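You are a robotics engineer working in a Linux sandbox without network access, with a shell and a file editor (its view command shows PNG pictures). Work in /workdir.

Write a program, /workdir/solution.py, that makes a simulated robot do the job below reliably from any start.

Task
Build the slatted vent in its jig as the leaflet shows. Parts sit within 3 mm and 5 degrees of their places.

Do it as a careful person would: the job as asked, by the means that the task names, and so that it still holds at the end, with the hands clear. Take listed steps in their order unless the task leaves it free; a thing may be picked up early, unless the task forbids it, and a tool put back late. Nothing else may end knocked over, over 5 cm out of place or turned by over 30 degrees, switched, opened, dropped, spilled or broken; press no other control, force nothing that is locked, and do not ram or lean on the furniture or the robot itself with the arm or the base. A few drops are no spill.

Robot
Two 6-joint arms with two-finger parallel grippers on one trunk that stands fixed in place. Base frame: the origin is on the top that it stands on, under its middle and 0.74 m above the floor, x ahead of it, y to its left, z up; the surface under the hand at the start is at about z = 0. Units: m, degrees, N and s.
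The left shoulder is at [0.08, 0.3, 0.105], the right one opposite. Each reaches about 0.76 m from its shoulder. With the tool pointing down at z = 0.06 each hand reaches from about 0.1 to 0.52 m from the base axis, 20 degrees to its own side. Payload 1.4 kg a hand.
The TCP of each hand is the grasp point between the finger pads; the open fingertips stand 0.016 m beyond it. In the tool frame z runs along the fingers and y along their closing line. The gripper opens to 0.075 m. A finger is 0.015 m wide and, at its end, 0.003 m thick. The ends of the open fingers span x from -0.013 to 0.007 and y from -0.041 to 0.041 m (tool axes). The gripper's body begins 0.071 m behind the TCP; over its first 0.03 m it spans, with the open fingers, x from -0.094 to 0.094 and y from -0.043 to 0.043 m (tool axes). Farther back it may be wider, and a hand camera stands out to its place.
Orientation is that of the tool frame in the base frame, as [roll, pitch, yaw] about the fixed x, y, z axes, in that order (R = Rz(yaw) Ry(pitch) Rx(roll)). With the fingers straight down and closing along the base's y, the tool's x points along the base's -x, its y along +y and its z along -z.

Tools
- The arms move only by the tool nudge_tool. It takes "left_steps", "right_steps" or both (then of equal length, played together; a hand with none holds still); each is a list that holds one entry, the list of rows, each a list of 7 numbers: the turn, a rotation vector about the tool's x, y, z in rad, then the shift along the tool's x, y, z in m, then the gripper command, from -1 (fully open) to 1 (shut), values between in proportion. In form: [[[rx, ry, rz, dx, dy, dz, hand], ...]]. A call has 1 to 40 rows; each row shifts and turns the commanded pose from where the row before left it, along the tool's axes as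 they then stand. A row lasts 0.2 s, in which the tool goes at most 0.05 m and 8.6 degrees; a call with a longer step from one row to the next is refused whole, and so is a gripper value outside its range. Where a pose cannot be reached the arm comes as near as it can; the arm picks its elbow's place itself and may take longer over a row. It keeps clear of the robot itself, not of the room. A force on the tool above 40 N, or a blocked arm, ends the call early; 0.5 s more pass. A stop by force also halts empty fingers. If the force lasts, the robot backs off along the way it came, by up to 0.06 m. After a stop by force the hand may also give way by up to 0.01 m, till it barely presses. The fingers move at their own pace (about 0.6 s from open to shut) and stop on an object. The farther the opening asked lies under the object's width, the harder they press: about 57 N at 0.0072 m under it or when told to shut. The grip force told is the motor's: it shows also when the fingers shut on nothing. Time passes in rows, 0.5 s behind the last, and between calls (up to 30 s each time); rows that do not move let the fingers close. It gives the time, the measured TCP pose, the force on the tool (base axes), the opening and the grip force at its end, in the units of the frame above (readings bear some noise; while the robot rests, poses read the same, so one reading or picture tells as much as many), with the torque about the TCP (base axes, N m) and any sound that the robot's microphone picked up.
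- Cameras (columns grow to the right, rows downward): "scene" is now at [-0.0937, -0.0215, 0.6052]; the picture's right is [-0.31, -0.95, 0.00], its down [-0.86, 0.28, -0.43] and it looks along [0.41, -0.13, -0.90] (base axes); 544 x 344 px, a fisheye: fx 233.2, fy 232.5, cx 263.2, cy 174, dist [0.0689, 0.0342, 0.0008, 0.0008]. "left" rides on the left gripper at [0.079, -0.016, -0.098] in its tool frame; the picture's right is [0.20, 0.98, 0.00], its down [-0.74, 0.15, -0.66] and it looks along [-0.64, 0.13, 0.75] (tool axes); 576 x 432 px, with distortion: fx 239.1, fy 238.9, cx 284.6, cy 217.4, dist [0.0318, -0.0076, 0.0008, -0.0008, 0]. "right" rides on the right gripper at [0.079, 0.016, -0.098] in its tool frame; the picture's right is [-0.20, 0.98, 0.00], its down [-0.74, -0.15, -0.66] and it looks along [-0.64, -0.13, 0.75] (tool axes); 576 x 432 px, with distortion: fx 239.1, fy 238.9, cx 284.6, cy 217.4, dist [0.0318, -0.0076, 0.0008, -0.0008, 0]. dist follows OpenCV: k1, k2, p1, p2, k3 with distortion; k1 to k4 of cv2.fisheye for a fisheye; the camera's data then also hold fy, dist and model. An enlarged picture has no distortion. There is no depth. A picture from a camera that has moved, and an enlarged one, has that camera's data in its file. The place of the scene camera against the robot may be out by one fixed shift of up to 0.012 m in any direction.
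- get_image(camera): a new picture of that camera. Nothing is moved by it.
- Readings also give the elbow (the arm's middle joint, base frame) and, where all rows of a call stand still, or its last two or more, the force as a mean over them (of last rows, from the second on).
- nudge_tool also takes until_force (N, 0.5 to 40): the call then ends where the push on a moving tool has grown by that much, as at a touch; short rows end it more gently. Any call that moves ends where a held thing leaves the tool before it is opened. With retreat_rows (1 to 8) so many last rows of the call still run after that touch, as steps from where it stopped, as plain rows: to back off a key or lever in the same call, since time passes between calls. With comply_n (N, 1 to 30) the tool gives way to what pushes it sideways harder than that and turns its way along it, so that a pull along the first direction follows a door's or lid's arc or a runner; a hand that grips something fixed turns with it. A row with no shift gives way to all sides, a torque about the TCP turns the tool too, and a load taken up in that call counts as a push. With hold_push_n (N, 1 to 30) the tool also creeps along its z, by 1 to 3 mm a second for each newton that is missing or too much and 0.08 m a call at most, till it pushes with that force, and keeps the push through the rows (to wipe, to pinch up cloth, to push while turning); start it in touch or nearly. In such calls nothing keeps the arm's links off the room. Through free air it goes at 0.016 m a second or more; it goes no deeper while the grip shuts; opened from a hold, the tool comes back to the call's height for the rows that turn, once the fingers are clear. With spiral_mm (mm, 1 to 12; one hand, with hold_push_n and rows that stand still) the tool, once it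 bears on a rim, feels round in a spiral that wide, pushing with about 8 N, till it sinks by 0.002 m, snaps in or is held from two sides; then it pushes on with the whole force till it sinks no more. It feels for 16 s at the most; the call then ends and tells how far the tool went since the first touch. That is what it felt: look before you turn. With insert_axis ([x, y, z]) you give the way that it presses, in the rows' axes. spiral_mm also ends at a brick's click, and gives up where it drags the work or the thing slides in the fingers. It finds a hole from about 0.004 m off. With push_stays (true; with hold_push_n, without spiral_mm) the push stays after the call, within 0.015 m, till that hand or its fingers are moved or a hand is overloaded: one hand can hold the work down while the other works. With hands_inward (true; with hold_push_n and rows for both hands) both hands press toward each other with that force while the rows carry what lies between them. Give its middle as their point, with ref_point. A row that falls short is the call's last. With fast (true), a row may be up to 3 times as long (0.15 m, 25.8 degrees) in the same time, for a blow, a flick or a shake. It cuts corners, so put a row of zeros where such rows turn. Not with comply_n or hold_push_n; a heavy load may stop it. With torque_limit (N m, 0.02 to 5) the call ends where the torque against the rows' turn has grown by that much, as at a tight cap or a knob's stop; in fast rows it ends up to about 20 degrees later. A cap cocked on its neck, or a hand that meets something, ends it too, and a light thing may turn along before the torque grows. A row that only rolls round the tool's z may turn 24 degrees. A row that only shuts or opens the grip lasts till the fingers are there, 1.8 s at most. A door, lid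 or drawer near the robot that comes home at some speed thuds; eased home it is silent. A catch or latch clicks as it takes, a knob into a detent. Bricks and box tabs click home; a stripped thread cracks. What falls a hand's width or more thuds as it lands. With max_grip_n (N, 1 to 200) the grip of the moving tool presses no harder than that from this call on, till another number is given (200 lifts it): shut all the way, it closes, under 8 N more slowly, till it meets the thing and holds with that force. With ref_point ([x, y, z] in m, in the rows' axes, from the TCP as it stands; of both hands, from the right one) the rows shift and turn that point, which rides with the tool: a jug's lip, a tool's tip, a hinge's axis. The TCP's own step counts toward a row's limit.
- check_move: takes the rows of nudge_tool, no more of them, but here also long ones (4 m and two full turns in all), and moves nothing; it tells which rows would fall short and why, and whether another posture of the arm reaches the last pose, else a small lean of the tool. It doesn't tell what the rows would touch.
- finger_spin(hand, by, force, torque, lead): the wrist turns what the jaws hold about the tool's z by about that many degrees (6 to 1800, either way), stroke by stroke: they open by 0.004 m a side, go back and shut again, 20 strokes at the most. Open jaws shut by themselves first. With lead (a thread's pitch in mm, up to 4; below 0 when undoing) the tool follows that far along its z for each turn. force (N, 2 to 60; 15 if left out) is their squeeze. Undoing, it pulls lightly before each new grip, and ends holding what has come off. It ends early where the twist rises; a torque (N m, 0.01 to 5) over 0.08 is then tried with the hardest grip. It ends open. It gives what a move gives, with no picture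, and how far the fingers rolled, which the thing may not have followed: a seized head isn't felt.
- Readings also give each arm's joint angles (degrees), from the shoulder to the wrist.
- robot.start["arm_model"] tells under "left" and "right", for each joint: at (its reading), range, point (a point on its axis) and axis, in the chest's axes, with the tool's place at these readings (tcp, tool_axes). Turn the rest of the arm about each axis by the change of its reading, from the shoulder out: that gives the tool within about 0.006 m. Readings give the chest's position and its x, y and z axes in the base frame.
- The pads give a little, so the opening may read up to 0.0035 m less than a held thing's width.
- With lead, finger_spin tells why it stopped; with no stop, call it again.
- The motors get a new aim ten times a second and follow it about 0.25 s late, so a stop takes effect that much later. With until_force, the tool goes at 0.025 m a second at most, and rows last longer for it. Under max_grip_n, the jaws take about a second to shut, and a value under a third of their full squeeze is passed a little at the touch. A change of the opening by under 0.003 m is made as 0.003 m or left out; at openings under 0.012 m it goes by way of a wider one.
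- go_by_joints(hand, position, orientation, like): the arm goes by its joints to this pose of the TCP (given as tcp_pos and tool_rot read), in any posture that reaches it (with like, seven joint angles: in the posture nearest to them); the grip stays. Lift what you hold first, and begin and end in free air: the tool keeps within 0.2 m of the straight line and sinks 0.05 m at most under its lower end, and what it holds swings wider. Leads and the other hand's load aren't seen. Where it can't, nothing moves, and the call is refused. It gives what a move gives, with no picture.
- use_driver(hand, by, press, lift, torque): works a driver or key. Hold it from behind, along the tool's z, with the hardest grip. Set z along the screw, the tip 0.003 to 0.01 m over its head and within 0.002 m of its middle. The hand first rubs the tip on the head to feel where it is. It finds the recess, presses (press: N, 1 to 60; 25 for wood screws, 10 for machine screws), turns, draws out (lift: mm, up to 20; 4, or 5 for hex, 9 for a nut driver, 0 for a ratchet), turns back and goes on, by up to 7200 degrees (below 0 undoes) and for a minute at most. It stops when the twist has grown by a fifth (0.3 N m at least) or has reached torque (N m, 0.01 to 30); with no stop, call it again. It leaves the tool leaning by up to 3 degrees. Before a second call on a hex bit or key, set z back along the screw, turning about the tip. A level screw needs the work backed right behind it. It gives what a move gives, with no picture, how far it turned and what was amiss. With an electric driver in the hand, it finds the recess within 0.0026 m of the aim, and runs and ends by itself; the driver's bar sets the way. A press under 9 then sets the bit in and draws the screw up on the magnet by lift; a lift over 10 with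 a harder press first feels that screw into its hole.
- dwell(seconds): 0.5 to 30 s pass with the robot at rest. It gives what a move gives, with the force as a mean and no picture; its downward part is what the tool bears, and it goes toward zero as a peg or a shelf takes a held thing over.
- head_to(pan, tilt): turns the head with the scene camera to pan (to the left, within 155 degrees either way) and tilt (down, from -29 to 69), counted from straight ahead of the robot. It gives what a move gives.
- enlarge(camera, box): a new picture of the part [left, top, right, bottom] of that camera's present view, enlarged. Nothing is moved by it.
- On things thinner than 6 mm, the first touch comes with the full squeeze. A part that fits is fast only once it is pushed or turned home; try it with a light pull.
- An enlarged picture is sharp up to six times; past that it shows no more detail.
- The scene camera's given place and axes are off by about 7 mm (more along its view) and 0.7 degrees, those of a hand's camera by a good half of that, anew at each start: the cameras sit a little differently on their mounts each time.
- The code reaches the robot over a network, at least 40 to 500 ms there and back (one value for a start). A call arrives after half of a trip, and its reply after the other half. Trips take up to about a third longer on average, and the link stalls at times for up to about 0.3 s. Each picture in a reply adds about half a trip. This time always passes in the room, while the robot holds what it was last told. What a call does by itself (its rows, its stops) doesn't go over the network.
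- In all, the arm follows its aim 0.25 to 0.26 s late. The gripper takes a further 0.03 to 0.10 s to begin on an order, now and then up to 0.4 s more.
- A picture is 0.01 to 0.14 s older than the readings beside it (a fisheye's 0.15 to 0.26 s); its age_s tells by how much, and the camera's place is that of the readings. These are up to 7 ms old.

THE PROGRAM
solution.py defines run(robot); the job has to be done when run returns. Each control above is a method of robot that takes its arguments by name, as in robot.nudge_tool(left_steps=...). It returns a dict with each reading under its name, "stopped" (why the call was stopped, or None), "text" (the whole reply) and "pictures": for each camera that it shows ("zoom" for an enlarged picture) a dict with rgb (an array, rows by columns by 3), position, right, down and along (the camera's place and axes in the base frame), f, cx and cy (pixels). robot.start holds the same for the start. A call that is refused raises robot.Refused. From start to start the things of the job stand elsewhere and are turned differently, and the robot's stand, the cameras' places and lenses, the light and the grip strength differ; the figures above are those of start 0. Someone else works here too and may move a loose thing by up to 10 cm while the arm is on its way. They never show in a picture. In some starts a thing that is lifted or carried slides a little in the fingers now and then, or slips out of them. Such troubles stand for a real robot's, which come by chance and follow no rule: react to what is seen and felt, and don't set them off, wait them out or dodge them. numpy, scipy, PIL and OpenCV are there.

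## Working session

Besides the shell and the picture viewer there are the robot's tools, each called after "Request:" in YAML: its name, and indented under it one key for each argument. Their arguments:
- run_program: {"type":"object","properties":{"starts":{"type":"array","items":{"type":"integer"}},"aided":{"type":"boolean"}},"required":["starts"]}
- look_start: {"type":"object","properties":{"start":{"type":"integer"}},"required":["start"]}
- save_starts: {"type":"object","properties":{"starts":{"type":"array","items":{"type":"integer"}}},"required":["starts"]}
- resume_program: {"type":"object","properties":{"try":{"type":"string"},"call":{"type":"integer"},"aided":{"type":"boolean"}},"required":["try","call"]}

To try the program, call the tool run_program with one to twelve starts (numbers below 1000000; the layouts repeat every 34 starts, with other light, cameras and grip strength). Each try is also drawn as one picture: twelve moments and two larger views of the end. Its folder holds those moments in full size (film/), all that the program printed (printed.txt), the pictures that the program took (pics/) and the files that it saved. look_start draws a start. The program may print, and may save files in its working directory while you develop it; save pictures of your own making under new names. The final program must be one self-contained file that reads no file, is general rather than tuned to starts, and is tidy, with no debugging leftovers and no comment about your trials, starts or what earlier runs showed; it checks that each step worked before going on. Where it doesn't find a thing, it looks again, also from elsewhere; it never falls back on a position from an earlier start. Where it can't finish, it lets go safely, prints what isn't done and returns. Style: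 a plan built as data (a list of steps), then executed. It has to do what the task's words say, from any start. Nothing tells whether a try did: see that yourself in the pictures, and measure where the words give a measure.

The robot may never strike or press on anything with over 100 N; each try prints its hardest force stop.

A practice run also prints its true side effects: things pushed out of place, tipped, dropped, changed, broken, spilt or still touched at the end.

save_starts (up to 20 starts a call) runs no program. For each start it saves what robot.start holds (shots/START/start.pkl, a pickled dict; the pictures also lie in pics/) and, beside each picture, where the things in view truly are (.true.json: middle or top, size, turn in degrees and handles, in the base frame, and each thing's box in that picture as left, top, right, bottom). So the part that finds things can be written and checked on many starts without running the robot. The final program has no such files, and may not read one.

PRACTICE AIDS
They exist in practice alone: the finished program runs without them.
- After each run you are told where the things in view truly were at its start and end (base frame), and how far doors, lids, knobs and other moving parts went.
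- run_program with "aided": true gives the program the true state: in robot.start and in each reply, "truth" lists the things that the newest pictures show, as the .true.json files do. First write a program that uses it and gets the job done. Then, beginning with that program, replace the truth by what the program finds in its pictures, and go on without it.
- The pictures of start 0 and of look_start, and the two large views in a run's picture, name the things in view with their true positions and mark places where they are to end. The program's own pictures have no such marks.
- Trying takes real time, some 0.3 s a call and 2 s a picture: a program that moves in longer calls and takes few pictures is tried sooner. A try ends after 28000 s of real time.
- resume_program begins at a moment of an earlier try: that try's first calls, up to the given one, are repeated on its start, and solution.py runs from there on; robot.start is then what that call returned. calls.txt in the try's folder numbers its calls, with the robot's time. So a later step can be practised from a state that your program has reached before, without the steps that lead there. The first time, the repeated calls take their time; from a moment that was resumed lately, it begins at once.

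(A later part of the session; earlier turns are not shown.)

```bash
cd /workdir; cat src/i_grip.py src/j_do.py
```

```text
# ---------------------------------------------------------------- choosing grips and ways

# A hold is the tool's pose in the part's frame. A stand is how that hold is taken or given up at one place:
# which of the part's equal turns is used, the hand's tilt and opening, and how far short of home it lets go.
Stand = namedtuple("Stand", "cost twin tilt opening short")
Move = namedtuple("Move", "cost arm part hold take give spot")
LIFT = 0.075
LEANS = (0, 10, -10, 20, -20, 30, 40, 50)
TILTS = (0, 4, -4, 8, -8, 12, -12)


def thickness(kind):
    return 2 * kind.shape.high[1]


def upright_twins(kind):
    return [twin for twin in kind.twins if twin[2, 2] > 0.9]


def holds(kind):
    """The ways to hold an upright part by its faces, with a cost for each, the plainest first."""
    found = []
    headings = (0,) if len(upright_twins(kind)) > 1 else (0, 180)
    for offset, lean, heading in itertools.product(kind.grip_offsets, LEANS, headings):
        height = kind.shape.high[2] - (kind.grip_depth - 5.6 * abs(np.sin(lean * DEG))) * MM
        hold = pointing_down((offset * MM, 0, height), heading, lean) @ pose(-FINGERTIP)
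        found.append((abs(offset) / 25 + abs(lean) / 20, hold))
    return sorted(found, key=lambda entry: entry[0])


def tilted(tool, degrees):
    """The tool, tipped to one side about its fingertips."""
    return tool @ pose(FINGERTIP) @ rot("x", degrees) @ pose(-FINGERTIP)


def reach_cost(arm, tool):
    room = room_of(arm.joints_for(tool)) / DEG
    return np.inf if room < 2.5 else max(0.0, 10 - room) / 5


def clearance_cost(clearance):
    return np.inf if clearance < 0 else max(0.0, 1 - clearance / (4 * MM))


def lifted(arm, tool, height, opening, obstacles):
    """Readings that hold the tool that much higher, or None. Where it must, the hand leans outward."""
    least = min(room_of(arm.joints_for(tool)), 6 * DEG) - DEG
    for share in (0, 0.2, 0.4, 0.6, 0.8, 1):
        straight = arm.joints_for(shifted(tool, (0, 0, (1 - share) * height)))
        joints = arm.raised(straight, share * height)
        if room_of(straight) >= least and arm.clearance(joints, opening, obstacles) >= 0:
            return joints
    return None


class Planner:
    """Chooses the part, the hand and the grip for a step, and the ways through the air."""

    TUCKED = np.array([0, -10, 85, 82, 0, 0]) * DEG

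    def __init__(self, bench):
        self.bench = bench

    def obstacles(self, without=None):
        return Obstacles([thing for thing in self.bench.things() if thing is not without])

    def stand_at(self, arm, kind, T, hold, obstacles, budget, tilts=TILTS):
        """The best way to take this hold of a part that stands free at T (or to leave it there), or None."""
        options = []
        for twin, tilt in itertools.product(upright_twins(kind), tilts):
            cost = abs(tilt) / 4 + reach_cost(arm, tilted(T @ twin @ hold, tilt))
            options.append(Stand(cost, twin, tilt, None, 0))
        best = None
        for stand in sorted(options, key=lambda entry: entry.cost):
            if stand.cost >= budget:
                break
            tool = tilted(T @ stand.twin @ hold, stand.tilt)
            joints = arm.joints_for(tool)
            for spare, extra in ((20 * MM, 0), (13 * MM, 0.3)):
                opening = thickness(kind) + spare
                cost = stand.cost + extra + clearance_cost(
                    min(arm.clearance(arm.raised(joints, height), opening, obstacles) for height in (0, 0.015, 0.03)))
                if cost < budget and lifted(arm, tool, LIFT, opening, obstacles) is not None:
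                    best, budget = stand._replace(cost=cost, opening=opening), cost
        return best

    def stand_in_seat(self, arm, step, hold, obstacles, budget):
        """The best way to bring the step's part to its seat in this hold, or None."""
        home, way_out = self.bench.seat(step), self.bench.way_out(step)
        opening = max(thickness(step.kind) + 10 * MM, 14 * MM)
        best = None
        for twin in upright_twins(step.kind):
            tool = home @ twin @ hold
            entry = home @ step.way_in[0] @ twin @ hold
            reach = max(reach_cost(arm, tool), reach_cost(arm, shifted(entry, (0, 0, 0.01))))
            for short in np.arange(0, 0.6 * np.linalg.norm(way_out), 2 * MM):
                if reach + short / 0.01 >= budget:
                    break
                joints = arm.joints_for(shifted(tool, unit(way_out) * short))
                cost = reach + short / 0.01 + clearance_cost(arm.clearance(joints, opening, obstacles) + MM)
                if cost < budget and lifted(arm, entry, LIFT / 2, opening, obstacles) is not None:
                    best, budget = Stand(cost, twin, 0, opening, short), cost
        return best

    def straight_move(self, step, parts, busy):
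        """The best move that takes one of the parts straight to the step's seat, or None."""
        obstacles, best, budget = self.obstacles(), None, 9.0
        for (base, hold), arm in itertools.product(holds(step.kind), self.bench.arms):
            base += 0.4 * (arm is not busy)
            give = base < budget and self.stand_in_seat(arm, step, hold, obstacles, budget - base)
            for part in parts if give else []:
                take = self.stand_at(arm, step.kind, part.world, hold, obstacles, budget - base - give.cost,
                                     TILTS if part.parent is None else (0,))
                if take:
                    budget = base + give.cost + take.cost
                    best = Move(budget, arm, part, hold, take, give, None)
        return best

    def spots(self, part):
        """Poses for the part on the bench or on the empty middle of the jig, the nearest first."""
        jig, found = self.bench.jig.T, []
        on_jig = [jig @ pose((0, 0, JIG_TOP * MM))]
        on_bench = [pose((x, jig[1, 3] + y, 0)) for x in np.arange(0.13, 0.52, 0.025) for y in np.arange(-0.5, 0.55, 0.05)]
        arms = [Body("arm", LINK_SHAPES[0], pose(base)) for base in ARM_BASE.values()]
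        around = Obstacles([thing for thing in self.bench.things() if thing is not part] + arms)
        for place, yaw in itertools.product(on_jig + on_bench, range(0, 360, 15)):
            T = place @ pose((0, 0, -part.shape.low[2])) @ rot("z", yaw)
            level = apply(T, part.shape.points[::6] * (1, 1, 0) + (0, 0, part.shape.low[2]))
            level[:, 2] += 0.016 if place is on_jig[0] else 0.003
            if around.distances(level, floor=False).min() > 0.015:
                found.append((np.linalg.norm(T[:2, 3] - (jig[:2, 3] + part.world[:2, 3]) / 2), T))
        return sorted(found, key=lambda entry: entry[0])

    def first_leg(self, step, parts, budget):
        """The best move that sets a part down where a second grip can take it to the seat, or None."""
        kind, arms, best = step.kind, self.bench.arms, None
        obstacles = self.obstacles()
        seconds = [(base + give.cost, arm, hold) for (base, hold), arm in itertools.product(holds(kind)[:16], arms)
                   for give in [self.stand_in_seat(arm, step, hold, obstacles, 3)] if give]
        seconds = sorted(seconds, key=lambda entry: entry[0])[:3]
        for part in parts:
            firsts = [(base + take.cost, arm, hold, take) for (base, hold), arm in itertools.product(holds(kind), arms)
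                      for take in [self.stand_at(arm, kind, part.world, hold, obstacles, 6 - base)] if take]
            firsts = sorted(firsts, key=lambda entry: entry[0])[:4]
            rest = self.obstacles(without=part)
            for distance, T in self.spots(part) if firsts and seconds else []:
                for (first, arm, hold, take), (second, other, next_hold) in itertools.product(firsts, seconds):
                    cost = 0.3 * first + second + 3 * distance + 0.3 * (arm is not other)
                    if cost < budget and reach_cost(other, T @ next_hold) < np.inf:
                        give = self.stand_at(arm, kind, T, hold, rest, budget - cost, (0,))
                        again = give and self.stand_at(other, kind, T, next_hold, rest, budget - cost - give.cost, (0,))
                        if again:
                            budget = cost + give.cost + again.cost
                            best = Move(budget, arm, part, hold, take, give, T)
        return best

    def route(self, arm, goal):
        """Readings that lead clear of everything to the goal."""
        other = [body for each in self.bench.arms if each is not arm for body in each.bodies]
        obstacles = Obstacles(self.bench.things() + other)
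        load = apply(arm.held.T, arm.held.shape.points[::5]) if arm.held else None

        def clearance(joints):
            gap = arm.clearance(joints, arm.opening, obstacles)
            if load is not None:
                points = apply(arm.pose_at(joints), load)
                own = [Body("link", shape, T) for shape, T in zip(LINK_SHAPES[:2], link_poses(arm.hand, joints))]
                gap = min(gap, obstacles.distances(points).min() - 3 * MM, Obstacles(own).distances(points).min() - 5 * MM)
            return gap

        def tucked(joints, share):
            return joints + share * (self.TUCKED - joints) * [0, 1, 1, 1, 1, 0]

        ends = [arm.joints, goal]
        needs = [(arm.pose_at(joints)[:3, 3], clearance(joints)) for joints in ends]
        best = (-np.inf, None)
        for first, last in sorted(itertools.product((0, 0.15, 0.35, 0.6, 1), repeat=2), key=sum):
            path = [arm.joints, tucked(arm.joints, first), tucked(goal, last), goal]
            worst = 0.0
            for a, b in zip(path, path[1:]):
                for joints in np.linspace(a, b, int(np.abs(b - a).max() / (2.5 * DEG)) + 2)[1:]:
                    place = arm.pose_at(joints)[:3, 3]
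                    need = min(0.015, *(gap - 2 * MM + 0.2 * np.linalg.norm(place - end) for end, gap in needs))
                    worst = min(worst, clearance(joints) - need)
                    if worst < best[0]:
                        break
            if worst > best[0]:
                best = (worst, path[1:])
            if worst == 0:
                break
        if best[0] < -8 * MM:
            raise Setback(f"the {arm.hand} arm has no clear way")
        return best[1]


# ---------------------------------------------------------------- working a held part into its seat

def underside(part):
    """The lowest corners of a held part, in the tool's frame."""
    shape = part.shape
    return apply(part.T, shape.corners[shape.corners[:, 2] < shape.low[2] + 0.1 * MM])


class Seating:
    """Brings the part that an arm holds from above its seat down into it."""

    GAP = 7 * MM
    PUSHES = ((2, None), (5, None), (6, "shift"), (8, "wiggle"), (6, "shift"), (10, "wiggle"), (9, "shift"), (12, "wiggle"))

    def __init__(self, bench, arm, step, stand):
        self.bench, self.arm, self.step, self.stand, self.part = bench, arm, step, stand, arm.held
        way_out = bench.way_out(step)
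        self.axis, self.slide = unit(way_out), np.linalg.norm(way_out)

    def tool(self, way=pose()):
        return self.bench.seat(self.step) @ way @ self.stand.twin @ inv(self.part.T)

    def tool_out(self, out, aside=0):
        return shifted(self.tool(), self.axis * out + aside)

    def entry(self):
        return self.tool(self.step.way_in[0])

    def look(self):
        self.bench.watch_load(self.arm, apply(self.entry(), underside(self.part)))

    def still_out(self):
        corners = underside(self.part)
        return (apply(self.arm.tool.T, corners) - apply(self.tool(), corners))[:, 2].max() / self.axis[2]

    def has_entered(self):
        return self.still_out() < self.slide - 2.2 * MM

    def wiggle(self, size):
        arm = self.arm
        arm.wiggle(arm.landing(self.tool_out(self.still_out()), underside(self.part), arm.SHOULDER | arm.FINE)[0], size)

    def enter(self):
        """Sets the part on the mouth of its guides and works it in; tells whether it has entered."""
        arm = self.arm
        arm.go([arm.raised(arm.joints_for(self.entry()), self.GAP)], pace=0.01)
        arm.settle(arm.landing(self.entry(), underside(self.part), arm.SHOULDER | arm.FINE)[0], arm.FINE)
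        shoulder = arm.aim(self.look, self.entry, lambda: underside(self.part), self.step.kind.play * MM / 2)
        arm.lower(shoulder + 7 * MM / arm.lever(arm.joints))
        if len(self.step.way_in) > 1:
            arm.follow([arm.joints_for(self.tool(way)) for way in self.step.way_in[1:]], pace=0.002)
        self.look()
        for size in (0.7, 1.3):
            if not self.has_entered():
                self.wiggle(size)
                arm.lower(arm.joints[1] + 2 * MM / arm.lever(arm.joints))
                self.look()
        return self.has_entered()

    def push_home(self):
        """Pushes the part home. Where one end hangs, it eases off and shifts the part towards the other."""
        arm, short = self.arm, self.stand.short
        for count, (push, remedy) in enumerate(self.PUSHES):
            aside = self.bench.jig.T[:3, :3] @ self.step.nestle
            if remedy == "shift":
                along = self.part.world[:3, 0]
                aside += 2.5 * MM * along * (-np.sign(along[2]) if abs(along[2]) > 0.6 * DEG else (-1) ** (count // 2))
                arm.relax()
                arm.follow(arm.line(shifted(arm.tool.T, aside + 0.7 * MM * self.axis)), pace=0.002)
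            arm.follow(arm.line(self.tool_out(short - push * MM, aside)), pace=0.005)
            if remedy == "wiggle":
                self.wiggle(0.7)
            self.look()
            if self.still_out() < 1.2 * short + 2.5 * MM:
                return True
        return False

    def back_out(self):
        self.arm.follow(self.arm.line(self.tool_out(self.slide + 3 * MM)), pace=0.004)

    def run(self):
        for _ in range(6):
            if self.enter() and self.push_home():
                return
            self.back_out()
        raise Setback(f"the {self.step.name} does not go in")


# ---------------------------------------------------------------- doing the job

class Builder:
    """Carries out the steps of the plan."""

    def __init__(self, robot):
        self.arms = [Arm(robot, hand) for hand in HANDS]
        self.bench = Bench(robot, self.arms)
        self.planner = Planner(self.bench)
        self.busy = None

    def prepare(self):
        for arm in self.arms:
            arm.calibrate_camera()
            arm.go([arm.raised(arm.joints, 0.1), arm.parked])
            arm.fall_in_step()
        self.bench.aim_head()
        self.bench.survey()

    # -- getting about

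    def travel(self, arm, goal):
        if goal is None:
            raise Setback(f"the {arm.hand} arm has no room above its goal")
        arm.go(self.planner.route(arm, goal), pace=0.03 if arm.held else 0.04)

    def park(self):
        if self.busy:
            self.travel(self.busy, self.busy.parked)
            self.busy = None

    def call_on(self, arm):
        """Makes way for this arm; the first time, it takes its bearings over the jig."""
        if arm is not self.busy:
            self.park()
        self.busy = arm
        if not arm.has_bearings:
            side = np.sign(ARM_BASE[arm.hand][1])
            for x, y, z, heading in ((0, 0.1, 0.17, -20), (0.02, 0.04, 0.12, -70)):
                place = apply(self.bench.jig.T, (x, side * y, z))
                self.travel(arm, arm.joints_for(pointing_down(place, side * heading, 18)))
                self.bench.look(arm)
            arm.has_bearings = True

    # -- taking a part

    def pick(self, move):
        arm, part, take = move.arm, move.part, move.take
        part.T = part.T @ take.twin
        depth = part.kind.grip_depth * MM

        def tool():
            return tilted(part.world @ move.hold, take.tilt)

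        def look():
            support, count = self.bench.look(arm).support(part)
            if support < 0.3 or count < 8:
                self.bench.loose.remove(part)
                raise Setback(f"the {part.name} is not where it was")
            if self.bench.has_changed:
                raise Setback("a part has been moved")

        self.call_on(arm)
        arm.asked_opening = take.opening
        self.travel(arm, lifted(arm, tool(), LIFT, take.opening, self.planner.obstacles()))
        look()
        arm.go([arm.raised(arm.joints_for(tool()), depth + 0.012)])
        tips = FINGERTIP + box(both(0.015), both(take.opening / 2), [0])
        shoulder = arm.aim(look, tool, lambda: tips, 1.5 * MM)
        for _ in range(3):
            arm.lower(shoulder)
            look()
            shoulder = arm.landing(tool(), tips, arm.SHOULDER)[0][1]
            if (shoulder - arm.joints[1]) * arm.lever(arm.joints) < 1.5 * MM:
                break
        arm.set_opening(0)
        if not -4 * MM < arm.opening - thickness(part.kind) < 2.5 * MM:
            raise Setback(f"the fingers did not close on the {part.name}")
        self.bench.take(arm, part)
        self.bench.watch_load(arm)
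        obstacles, start = self.planner.obstacles(), arm.tool.T.copy()
        rise = [lifted(arm, start, height, arm.opening, obstacles) for height in (0.008, 0.016, 0.03, 0.05, LIFT)]
        arm.follow([joints for joints in rise if joints is not None], pace=0.012)
        self.bench.watch_load(arm)

    # -- giving it up

    def let_go(self, arm, opening, back):
        """Opens the fingers without strain in the arm, and tells where they will be clear of the part."""
        part = arm.held
        arm.relax()
        arm.set_opening(opening)
        arm.held = None
        part.attach(None, spread(1, 1))
        return shifted(arm.tool.T, back * (part.kind.grip_depth + 8) * MM)

    def withdraw(self, arm, tool):
        obstacles = self.planner.obstacles()
        rise = lifted(arm, tool, 0.015, arm.opening, obstacles)
        first = arm.line(tool) if room_of(arm.joints_for(tool)) > DEG else []
        arm.follow(first + [arm.raised(arm.joints, 0.04) if rise is None else rise], pace=0.008)

    def set_down(self, move):
        arm, part = move.arm, move.part

        def tool():
            return move.spot @ move.give.twin @ inv(part.T)

        self.travel(arm, lifted(arm, tool(), LIFT / 2, arm.opening, self.planner.obstacles()))
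        self.bench.watch_load(arm)
        arm.go([arm.raised(arm.joints_for(tool()), Seating.GAP)], pace=0.01)
        self.bench.watch_load(arm)
        arm.lower(arm.landing(shifted(tool(), (0, 0, -3 * MM)), underside(part), arm.SHOULDER)[0][1])
        self.bench.watch_load(arm)
        clear = self.let_go(arm, move.give.opening, np.array([0, 0, 1]))
        part.T = move.spot @ move.give.twin
        part.cov = on_a_top(part.T, 4, 1.5, 0.05)
        self.bench.loose.append(part)
        self.withdraw(arm, clear)
        self.bench.look(arm)
        part.cov = on_a_top(part.T, 1.5, 0.6, 0.05)

    def insert(self, step, move):
        arm, part, bench = move.arm, move.part, self.bench
        seating = Seating(bench, arm, step, move.give)
        self.travel(arm, lifted(arm, seating.entry(), LIFT / 2, arm.opening, self.planner.obstacles()))
        bench.watch_load(arm)
        seating.run()
        clear = self.let_go(arm, move.give.opening, seating.axis)
        bench.seated[step.name] = part
        self.withdraw(arm, clear)
        bench.check_seated(arm, step)

    def advance(self, step):
        """Brings a part to the step's seat, or to a spot from where it can be brought there."""
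        if self.bench.has_changed or self.bench.missing(step.kind):
            self.park()
            self.bench.survey()
        parts = [part for part in self.bench.loose if part.kind is step.kind]
        move = self.planner.straight_move(step, parts, self.busy)
        if move is None or move.cost > 4:
            move = self.planner.first_leg(step, parts, move.cost - 2 if move else 9) or move
        if move is None:
            raise Setback(f"no hand can bring the {step.name} to its place")
        self.pick(move)
        if move.spot is None:
            self.insert(step, move)
        else:
            self.set_down(move)

    def recover(self):
        """After a setback, frees the hand and looks over the bench again."""
        arm = self.busy
        if arm:
            if arm.held and arm.opening > thickness(arm.held.kind) - 4 * MM:
                raise Setback("stuck with a part in the hand")
            arm.held = None
            if arm.asked_opening == 0:
                arm.set_opening(arm.opening + 12 * MM)
            if arm.tool.T[2, 3] < 0.1:
                self.withdraw(arm, shifted(arm.tool.T, (0, 0, 0.04)))
            self.park()
            if not arm.in_step:
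                arm.fall_in_step()
        self.bench.survey()

    def do(self, step):
        for _ in range(4):
            try:
                self.advance(step)
            except Setback as setback:
                print(f"{step.name}: {setback}")
                self.recover()
            if step.name in self.bench.seated:
                return
        raise Setback(f"the {step.name} could not be seated")


def run(robot):
    builder = Builder(robot)
    builder.prepare()
    for step in PLAN:
        builder.do(step)
    builder.park()
```

```bash
cd /workdir; cat src/debug.py src/sim0.py src/dev.py src/build.py src/ed.py; cat sm lg2
```

```text
# ---- development only: logging, overlays, checkpoints
import json,pickle,time,os,traceback,io
np.set_printoptions(precision=2,suppress=True,linewidth=220)
RESUME=None; STOP=None; PICS=True; VERB=False
#CONFIG
class Proxy:
    def __init__(s,r): s.r=r; s.start=r.start; s.n=0; s.pics=0; s.truth=[]; s.clock=0; s.last=None
    def __getattr__(s,k):
        def f(**kw):
            s.n+=1; s.pics+=k in('get_image','enlarge'); rep=getattr(s.r,k)(**kw); s.clock=rep.get('clock',s.clock); s.last=rep
            if rep.get('truth') and rep.get('pictures'): s.truth=rep['truth']
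            if rep.get('stopped'): log('STOPPED',rep['stopped'])
            snd=[l for l in rep.get('text','').splitlines() if 'sound' in l.lower() or 'heard' in l.lower()]
            if snd: log('SOUND',snd)
            return rep
        return f
_T0=time.time(); _P=None; _L=None; _depth=0
def log(*a):
    global _L
    if _L is None: _L=open('log.txt','w')
    print('%4d %5.0f'%(_P.n if _P else 0,_P.clock if _P else 0),' '*_depth+' '.join(str(x) for x in a),file=_L,flush=True)
def s6(d): return '[%5.1f %5.1f %5.1f|%5.2f %5.2f %5.2f]'%(*(d[:3]*1e3),*(d[3:]/DEG))
def registry():
    g=globals(); R={k:v for k,v in g.items() if isinstance(v,(type,Shape,Kind,Holder))}
    for k in KIT: R['shape '+k.name]=k.shape
    for h in (RACK,BLOCK): R['shape '+h.name]=h.shape
    for nm,L in (('SH',SHELVES),('ST',STAND),('LK',LINK_SHAPES),('FL',FINGERS['left']),('FR',FINGERS['right'])):
        for i,v in enumerate(L): R[nm+str(i)]=v
    R['robot']=_P; return R
def save(b,name):
    ids={id(v):k for k,v in registry().items()}
    class P(pickle.Pickler):
        def persistent_id(s,o): return ids.get(id(o))
    P(open(name,'wb')).dump(b)
def load(name):
    R=registry()
    class U(pickle.Unpickler):
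        def persistent_load(s,k): return R[k]
    return U(open(name,'rb')).load()
def draw(fit,view,label=''):
    im=np.clip(view.rgb,0,255).astype(np.uint8)[:,:,::-1].copy()
    for e in fit.edges:
        if e.view is not view: continue
        px=project(view.lens,apply(inv(view.camera.world)@e.body.world,e.points)); s=e.support()
        for p,q in zip(px,s): cv2.circle(im,tuple(int(v) for v in np.rint(p*16)),10,(0,255,0) if q>0.3 else (0,0,255),-1,cv2.LINE_AA,4)
    cv2.putText(im,label,(5,15),0,0.5,(0,255,255),1)
    return im
def wrap(cls,name,before=None,after=None,indent=0):
    if not hasattr(cls,name): return
    f=getattr(cls,name)
    def g(self,*a,**k):
        global _depth
        c=before(self,*a,**k) if before else None
        _depth+=indent
        try: r=f(self,*a,**k)
        except Setback as e:
            if not getattr(e,'told',0): log('SETBACK',e); e.told=1
            raise
        finally: _depth-=indent
        if after: after(self,c,r,*a,**k)
        return r
    setattr(cls,name,g)
_B=None; _STEP=None
def to_true(bench):
    y0=min((.05,0,-.05,-.1),key=lambda y:abs(y-bench.jig.T[1,3])); return pose((.312,y0,0))@inv(bench.jig.T)
def truth_of(bench,part):
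    c=(to_true(bench)@part.world)[:3,3]
    ts=[t for t in _P.truth if part.name in t['name'] and 'centre' in t]
    if not ts: return ''
    t=min(ts,key=lambda t:np.linalg.norm(t['centre']-c)); return 'est-true %s y%s t%s'%(((c-t['centre'])*1e3).round(1),t.get('yaw'),t.get('tilt'))
def after_look(bench,c,fit,arm,*a,**k):
    m='look %s inn %s sup %.2f/%d'%(arm.hand[0],s6(step_between(c,arm.tool.T)),*fit.support())
    if arm.held:
        m+=' held %.2f/%d %s'%(*fit.support(arm.held),s6(step_between(_HOLD,arm.held.T)) if _HOLD is not None else '')
        if _STEP is not None and _STEP.kind is arm.held.kind:
            h=bench.seat(_STEP); tw=min(arm.held.kind.twins,key=lambda t:apart(h@t,arm.held.world)[1]); W=arm.held.world@inv(tw)
            if apart(h,W)[0]<0.12: m+=' seat '+s6(np.r_[W[:3,3]-h[:3,3],turn_of(W@inv(h))])
        m+=' '+truth_of(bench,arm.held)
    elif _PART is not None and _PART in fit.watched:
        m+=' part %.2f/%d %s %s'%(*fit.support(_PART),s6(step_between(_HOLD,inv(arm.tool.T)@_PART.world)) if _PART in bench.loose else '',truth_of(bench,_PART))
    low=[(p.name,)+tuple(np.round(fit.support(p),2)) for p in bench.loose if fit.support(p)[1]>=40 and fit.support(p)[0]<0.38 and p.parent is None]
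    log(m); json.dump(_P.truth,open('lk/%04d.json'%_P.n,'w'),default=list)
    if low: log('LOW',[(a,float(b),int(c)) for a,b,c in low])
    if PICS:
        os.makedirs('ov',exist_ok=True)
        for i,v in enumerate(fit.views): cv2.imwrite('ov/%04d_%d.jpg'%(_P.n,i),draw(fit,v,str(_P.n)),[1,88])
_HOLD=None; _PART=None
def before_pick(b,m):
    global _HOLD,_PART
    _HOLD=inv(m.hold); _PART=m.part
    log('PICK',m.part.name,m.arm.hand,'at',(m.part.world[:3,3]*1e3).round(),'cost %.1f lean %.0f off %.0f tilt %s open %.0f short %.0f'%(m.cost,np.degrees(np.arcsin(np.clip(m.hold[0,2],-1,1))),(m.hold@pose(FINGERTIP))[0,3]*1e3,m.take.tilt,m.take.opening*1e3,m.give.short*1e3),'spot' if m.spot is not None else '')
def before_do(b,st):
    global _STEP
    _STEP=st; save(b,'state_%d.pkl'%_P.n); log('==== STEP',st.name,'real %.0fs'%(time.time()-_T0))
def force(arm): return 'F%s'%np.round(_P.last[arm.hand+'_force'])
def after_follow(c,part):
    d=step_between(c,part.T)
    if np.abs(d[:3]).max()>2e-3 or np.abs(d[3:]).max()>1.5*DEG: log('SLID',s6(d))
_ff=Bench._follow_load
def _fl(part,views,bodies):
    c=part.T.copy(); _ff(part,views,bodies); after_follow(c,part)
Bench._follow_load=staticmethod(_fl)
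def after_view(a,c,v):
    st=_P.start; m=inv(a._pose_in(st))@camera_pose(st['pictures'][a.hand])
    T=camera_pose(v.lens)@inv(m); R=tool_pose(a.hand,a.joints); d=np.r_[T[:3,3]-R[:3,3],step_between(R,T)[3:]]
    if np.abs(d[3:]).max()>0.17*DEG: log('DRIFT',s6(d))
wrap(Arm,'view',None,after_view)
def before_look(b,arm,*a,**k):
    os.makedirs('lk',exist_ok=True); save((b,arm,a,_P.pics,_STEP and _STEP.name),'lk/%04d.pkl'%(_P.n+1)); return arm.tool.T.copy()
wrap(Bench,'look',before_look,after_look)
for nm in ('enter','push_home','back_out'): wrap(Seating,nm,(lambda nm:lambda b,*a,**k:log(nm.upper()))(nm))
wrap(Builder,'pick',before_pick,indent=1)
wrap(Builder,'do',before_do)
for nm in ('insert','set_down','let_go','press','rake','recover','hand_over','inspect'): wrap(Builder,nm,(lambda nm:lambda b,*a,**k:log(nm.upper()))(nm),indent=1)
wrap(Arm,'go',None,lambda s,c,r,path,**k:log('go',s.hand[0],'n',len(path),'miss',(s.joints-path[-1])/DEG))
wrap(Arm,'settle',lambda s,j,*a:(j-s.joints)*s.FINE/DEG,lambda s,c,r,j,f,*a:a or log('settle',c,'left',(j-s.joints)*s.FINE/DEG))
wrap(Arm,'follow',None,lambda s,c,r,path,**k:log('follow miss',(s.joints-path[-1])/DEG,force(s)))
wrap(Arm,'lower',lambda s,q,**k:s.joints.copy(),lambda s,c,r,q,**k:log('lower %.1f mm, short %.1f'%((q-c[1])*s.lever(s.joints)*1e3,(q-s.joints[1])*s.lever(s.joints)*1e3),'others',(s.joints-c)/DEG,force(s)))
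wrap(Arm,'send',None,lambda s,c,r,cmds:VERB and log('    send',len(cmds),'cmd-read',(s.command+s.sag-s.joints)/DEG,'read',s.joints/DEG))
wrap(Arm,'wiggle',None,lambda s,c,r,j,z:log('wiggle',z,force(s)))
wrap(Arm,'set_opening',None,lambda s,c,r,o:log('opening %.1f -> %.1f'%(o*1e3,s.opening*1e3),force(s)))
wrap(Arm,'calibrate_camera',lambda s:s.camera.T.copy(),lambda s,c,r:log('mount',c[:3,3]*1e3,s6(step_between(c,s.camera.T))))
def after_survey(b,c,r,*a,**k):
    miss={k.name:b.missing(k) for k in KIT if b.missing(k)}
    log('SURVEY missing',miss,'jig',b.jig.T[:2,3]*1e3)
    save((b,_SURVEY.views),'survey_%d.pkl'%_P.n)
_si=Survey.__init__
def _sn(s,v):
    global _SURVEY
    _SURVEY=s; _si(s,v)
Survey.__init__=_sn
wrap(Bench,'survey',None,after_survey)
wrap(Bench,'check_seated',None,lambda b,c,r,arm,st:(p:=b.seated[st.name]) and log('SEATED',st.name,'out %.1f'%(r*1e3),truth_of(b,p),s6(np.r_[(inv(b.jig.T)@p.T)[:3,3]-st.home[:3,3],min((turn_of(inv(b.jig.T)@p.T@t@inv(st.home)) for t in p.kind.twins),key=np.linalg.norm)])))
_run=run
def run(robot):
    global _P,Builder,PLAN
    _P=Proxy(robot)
    if STOP: PLAN=PLAN[:[s.name for s in PLAN].index(STOP)+1]
    if RESUME:
        b=load(RESUME); _P.n=int(RESUME.split('_')[-1][:-4]); b.prepare=lambda:b.__dict__.pop('prepare'); cls=Builder; Builder=lambda r:b
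        globals()['BuilderClass']=cls
    try: _run(_P)
    except Exception as e:
        log(traceback.format_exc()); print('FAILED',_STEP and _STEP.name,repr(e))
    log('END real %.0fs'%(time.time()-_T0))
# offline world from the truth of a saved start, for testing the planner
exec(open('/workdir/src/dev.py').read()); exec(open('/workdir/src/truth.py').read())
def world(n):
    st=pickle.load(open(f'/workdir/shots/{n}/start.pkl','rb'))
    class R: start=st
    things={}
    for f in glob.glob(f'/workdir/shots/{n}/pics/*.true.json'):
        d=json.load(open(f)); d=d if isinstance(d,list) else d.get('things',d)
        for t in d: things[(t['name'],tuple(t['centre']))]=t
    TB=truth_bodies(things.values())
    ys=[b.T[1,3] for b in TB if b.kind is SLAT]
    y0=min((.05,0,-.05,-.1),key=lambda y:max(min(abs(v-(y-.312+.095-.038*k)) for k in range(6)) for v in ys))
    arms=[Arm(R,h) for h in HANDS]
    for a in arms: a.joints=a.parked.copy(); a._place_bodies()
    B=Bench(R,arms); B.jig=jig=Body('jig',JIG,pose((.312,y0,0)))
    B.fixtures+=[jig]+[Body('shelf',s,pose(),jig,exact=False) for s in SHELVES]
    for h,p in ((RACK,(.288,y0-.312,0)),(BLOCK,(.465,y0-.092,0))):
        f=Body(h.name,h.shape,pose(p)); B.fixtures.append(f); B.loose+=[Part(h.kind,q,f) for q in h.places]
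    B.loose+=[Part(b.kind,b.T) for b in TB if b.kind not in (SLAT,DOWEL)]
    far=max(b.corners()[:,0].max() for b in B.loose if b.kind is BOARD)
    B.fixtures.append(Body('leaflet',LEAFLET,pose((max(.56,far+.02),y0,0))@rot('y',LEAFLET_LEAN),exact=False))
    return B,y0
def lean_of(h): return np.degrees(np.arccos(-h[2,2]))
if __name__=='__main__':
  for n in map(int,sys.argv[1:]):
    B,y0=world(n); P=Planner(B); busy=B.arms[0]; out=[]; t=time.time()
    for st in PLAN:
        parts=[p for p in B.loose if p.kind is st.kind]
        if not parts: out.append('unseen'); B.seated[st.name]=Part(st.kind,B.seat(st)); continue
        m=P.straight_move(st,parts,busy); tag=''
        if m is None or m.cost>4:
            f=P.first_leg(st,parts,(m.cost-2) if m else 9)
            if f: f.part.T=f.spot; f.part.parent=None; tag='%s(%.0f,%.0f,%.0f)>'%(f.arm.hand[0],f.spot[0,3]*1e3,f.spot[1,3]*1e3,turn_of(f.spot)[2]/DEG); m=P.straight_move(st,parts,f.arm)
        if m is None: out.append('FAIL[%s %s]'%(st.name,[(p.T[:2,3]*1e3).round().tolist() for p in parts])); p=parts[0]
        else: out.append(tag+'%s%.1f'%(m.arm.hand[0],m.cost)+(':s%.0f'%(m.give.short*1e3) if m.give.short else '')); busy=m.arm; p=m.part
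        B.loose.remove(p); B.seated[st.name]=Part(st.kind,B.seat(st))
    print(n,y0,'%.0fs'%(time.time()-t),' '.join(out),flush=True)
import glob,pickle,json,sys,time,os
for f in sorted(glob.glob('/workdir/src/[a-z]_*.py')):
    exec(compile(open(f).read(),f,'exec'),globals())
sys.path.insert(0,'/workdir/src')
from mont import mont
np.set_printoptions(precision=2,suppress=True,linewidth=200)
def draw(fit,view,scale=1,label=''):
    im=np.clip(view.rgb,0,255).astype(np.uint8)[:,:,::-1].copy()
    if scale!=1: im=cv2.resize(im,None,fx=scale,fy=scale,interpolation=cv2.INTER_CUBIC)
    for e in fit.edges:
        if e.view is not view: continue
        px=project(view.lens,apply(inv(view.camera.world)@e.body.world,e.points)); s=e.support()
        for p,q in zip(px,s):
            cv2.circle(im,tuple(np.rint(((p+0.5)*scale-0.5)*16).astype(int)),16,(0,255,0) if q>0.3 else (0,0,255),-1,cv2.LINE_AA,4)
    cv2.putText(im,label,(5,15),0,0.5,(0,255,255),1)
    return im
def s6(d): return '[%6.2f %6.2f %6.2f | %5.2f %5.2f %5.2f]'%(*(d[:3]*1e3),*(d[3:]/DEG))
def rectify(view,T,xs,ys,ppm=8):
    X,Y=np.meshgrid(np.arange(xs[0],xs[1],1/ppm),np.arange(ys[1],ys[0],-1/ppm))
    P=np.stack([X,Y,0*X],-1)*MM
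    px=project(view.lens,apply(inv(view.camera.world)@T,P))
    im=(np.clip(sample(view.rgb,px),0,255)*view.inside(px)[...,None]).astype(np.uint8)[:,:,::-1].copy()
    for x in range(int(np.ceil(xs[0])),int(xs[1])):
        u=int((x-xs[0])*ppm); cv2.line(im,(u,0),(u,10 if x%5==0 else 4),(255,255,255),1)
        if x%10==0: cv2.putText(im,str(x),(u-10,24),0,0.4,(255,255,255),1)
    for y in range(int(np.ceil(ys[0])),int(ys[1])):
        v=int((ys[1]-y)*ppm); cv2.line(im,(0,v),(10 if y%5==0 else 4,v),(255,255,255),1)
        if y%10==0: cv2.putText(im,str(y),(12,v+4),0,0.4,(255,255,255),1)
    return im
from PIL import Image
def picture(png):
    d=json.load(open(png[:-4]+'.json')); d={k:(np.array(v) if isinstance(v,list) else v) for k,v in d.items()}
    d['rgb']=np.array(Image.open(png).convert('RGB')); return d
def run_pics(run):
    return [f for f in sorted(glob.glob(glob.glob(f'/workdir/runs/{run}')[0]+'/pics/*.png'),key=lambda f:int(os.path.basename(f).split('_')[0])) if not os.path.basename(f).startswith('000')]
class Replay:
    """serves a run's pictures in order from the k-th on"""
    def __init__(s,run,k=0): s.files=run_pics(run); s.k=k; s.start=None
    def _next(s):
        f=s.files[s.k]; s.k+=1; return {'pictures':{os.path.basename(f)[:-4].split('_')[1]:picture(f)}}
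    def get_image(s,**k): return s._next()
    def enlarge(s,**k): return s._next()
    def head_to(s,**k): pass
    def dwell(s,**k): pass
def registry(robot):
    g=globals(); R={k:v for k,v in g.items() if isinstance(v,(type,Shape,Kind,Holder))}
    for k in KIT: R['shape '+k.name]=k.shape
    for h in (RACK,BLOCK): R['shape '+h.name]=h.shape
    for nm,L in (('SH',SHELVES),('ST',STAND),('LK',LINK_SHAPES),('FL',FINGERS['left']),('FR',FINGERS['right'])):
        for i,v in enumerate(L): R[nm+str(i)]=v
    R['robot']=robot; return R
def load(name,robot=None):
    R=registry(robot)
    class U(pickle.Unpickler):
        def persistent_load(s,k): return R[k]
    return U(open(name,'rb')).load()
def pic_index(run,call):
    """index in run_pics of the picture of that call"""
    n=[int(l.split()[0]) for l in open(glob.glob(f'/workdir/runs/{run}')[0]+'/calls.txt') if l.split()[-1] in('get_image','enlarge')]
    return n.index(call)
def wire(im,view,shape,T,col=(0,255,255),scale=1):
    for s in shape.solids:
        for a,b,*_ in s.edges:
            p=view.pixels_of(apply(T,np.array([a,b])))
            cv2.line(im,*[tuple(np.rint(((q+.5)*scale-.5)*16).astype(int).tolist()) for q in p],col,1,cv2.LINE_AA,4)
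import glob,sys
s=''.join(open(f).read() for f in sorted(glob.glob('/workdir/src/[a-z]_*.py')))
conf=[a for a in sys.argv[1:] if '=' in a]
for extra in sys.argv[1:]:
    if '=' not in extra: s+='\n\n'+open(f'/workdir/src/{extra}.py').read()
s=s.replace('#CONFIG','\n'.join(conf))
open('/workdir/solution.py','w').write(s)
compile(s,'solution.py','exec')
print(len(s.splitlines()),'lines')
def sub(f,a,b,n=1):
    f='/workdir/src/'+f; s=open(f).read(); assert s.count(a)>=1,(f,a); open(f,'w').write(s.replace(a,b) if n==0 else s.replace(a,b,n))
def between(f,a,b,new):
    f='/workdir/src/'+f; s=open(f).read(); i=s.index(a); j=s.index(b,i) if b else len(s); open(f,'w').write(s[:i]+new+s[j:])
#!/usr/bin/env python3
# per-step summary of runs
import sys,glob,re
for a in sys.argv[1:]:
  for d in sorted(glob.glob(f'/workdir/runs/{a}*')):
    print(d.split('/')[-1]); cur=None
    def out():
        if cur: print(' %4s %-17s %3ds look%3d set%2d ent%d fol%2d wig%2d %s %s'%(cur['n'],cur['name'],cur['t1']-cur['t0'],cur['look'],cur['settle'],cur['ENTER'],cur['follow'],cur['wiggle'],cur['seat'],' | '.join(cur['x'])[:230]))
    for l in open(d+'/log.txt'):
        w=l.split()
        if len(w)<3 or not w[0].isdigit(): continue
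        if w[2]=='====':
            out(); cur=dict(n=w[0],name=l.split('STEP ')[1].split(' real')[0],t0=int(w[1]),t1=int(w[1]),look=0,settle=0,ENTER=0,follow=0,wiggle=0,seat='',x=[]); continue
        if w[2]=='END': out(); cur=None; print(l.strip())
        if not cur: continue
        cur['t1']=int(w[1])
        if w[2] in cur: cur[w[2]]+=1
        if w[2]=='SEATED': cur['seat']=re.sub(r' +',' ',l[l.index('['):].strip())
        if w[2] in ('SETBACK','STOPPED','SOUND','SET_DOWN','PRESS','RAKE','HAND_OVER','SURVEY','SLID','LOW','DRIFT'): cur['x'].append(' '.join(w[2:])[:70])
    out()
#!/bin/bash
# lg2 RUN pattern lines: very compact log
./lg "$1" "$2" ${3:-60} 230 | grep -v "^[0-9]* [0-9]* settle" | sed 's/look \(.\) inn \[[^]]*\] sup [0-9./]* /\1 /; s/others \[[^]]*\]//; s/n [0-9] miss \[[^]]*\]//; s/miss \[[^]]*\]//; s/^\([0-9]*\) [0-9]* /\1 /'
```

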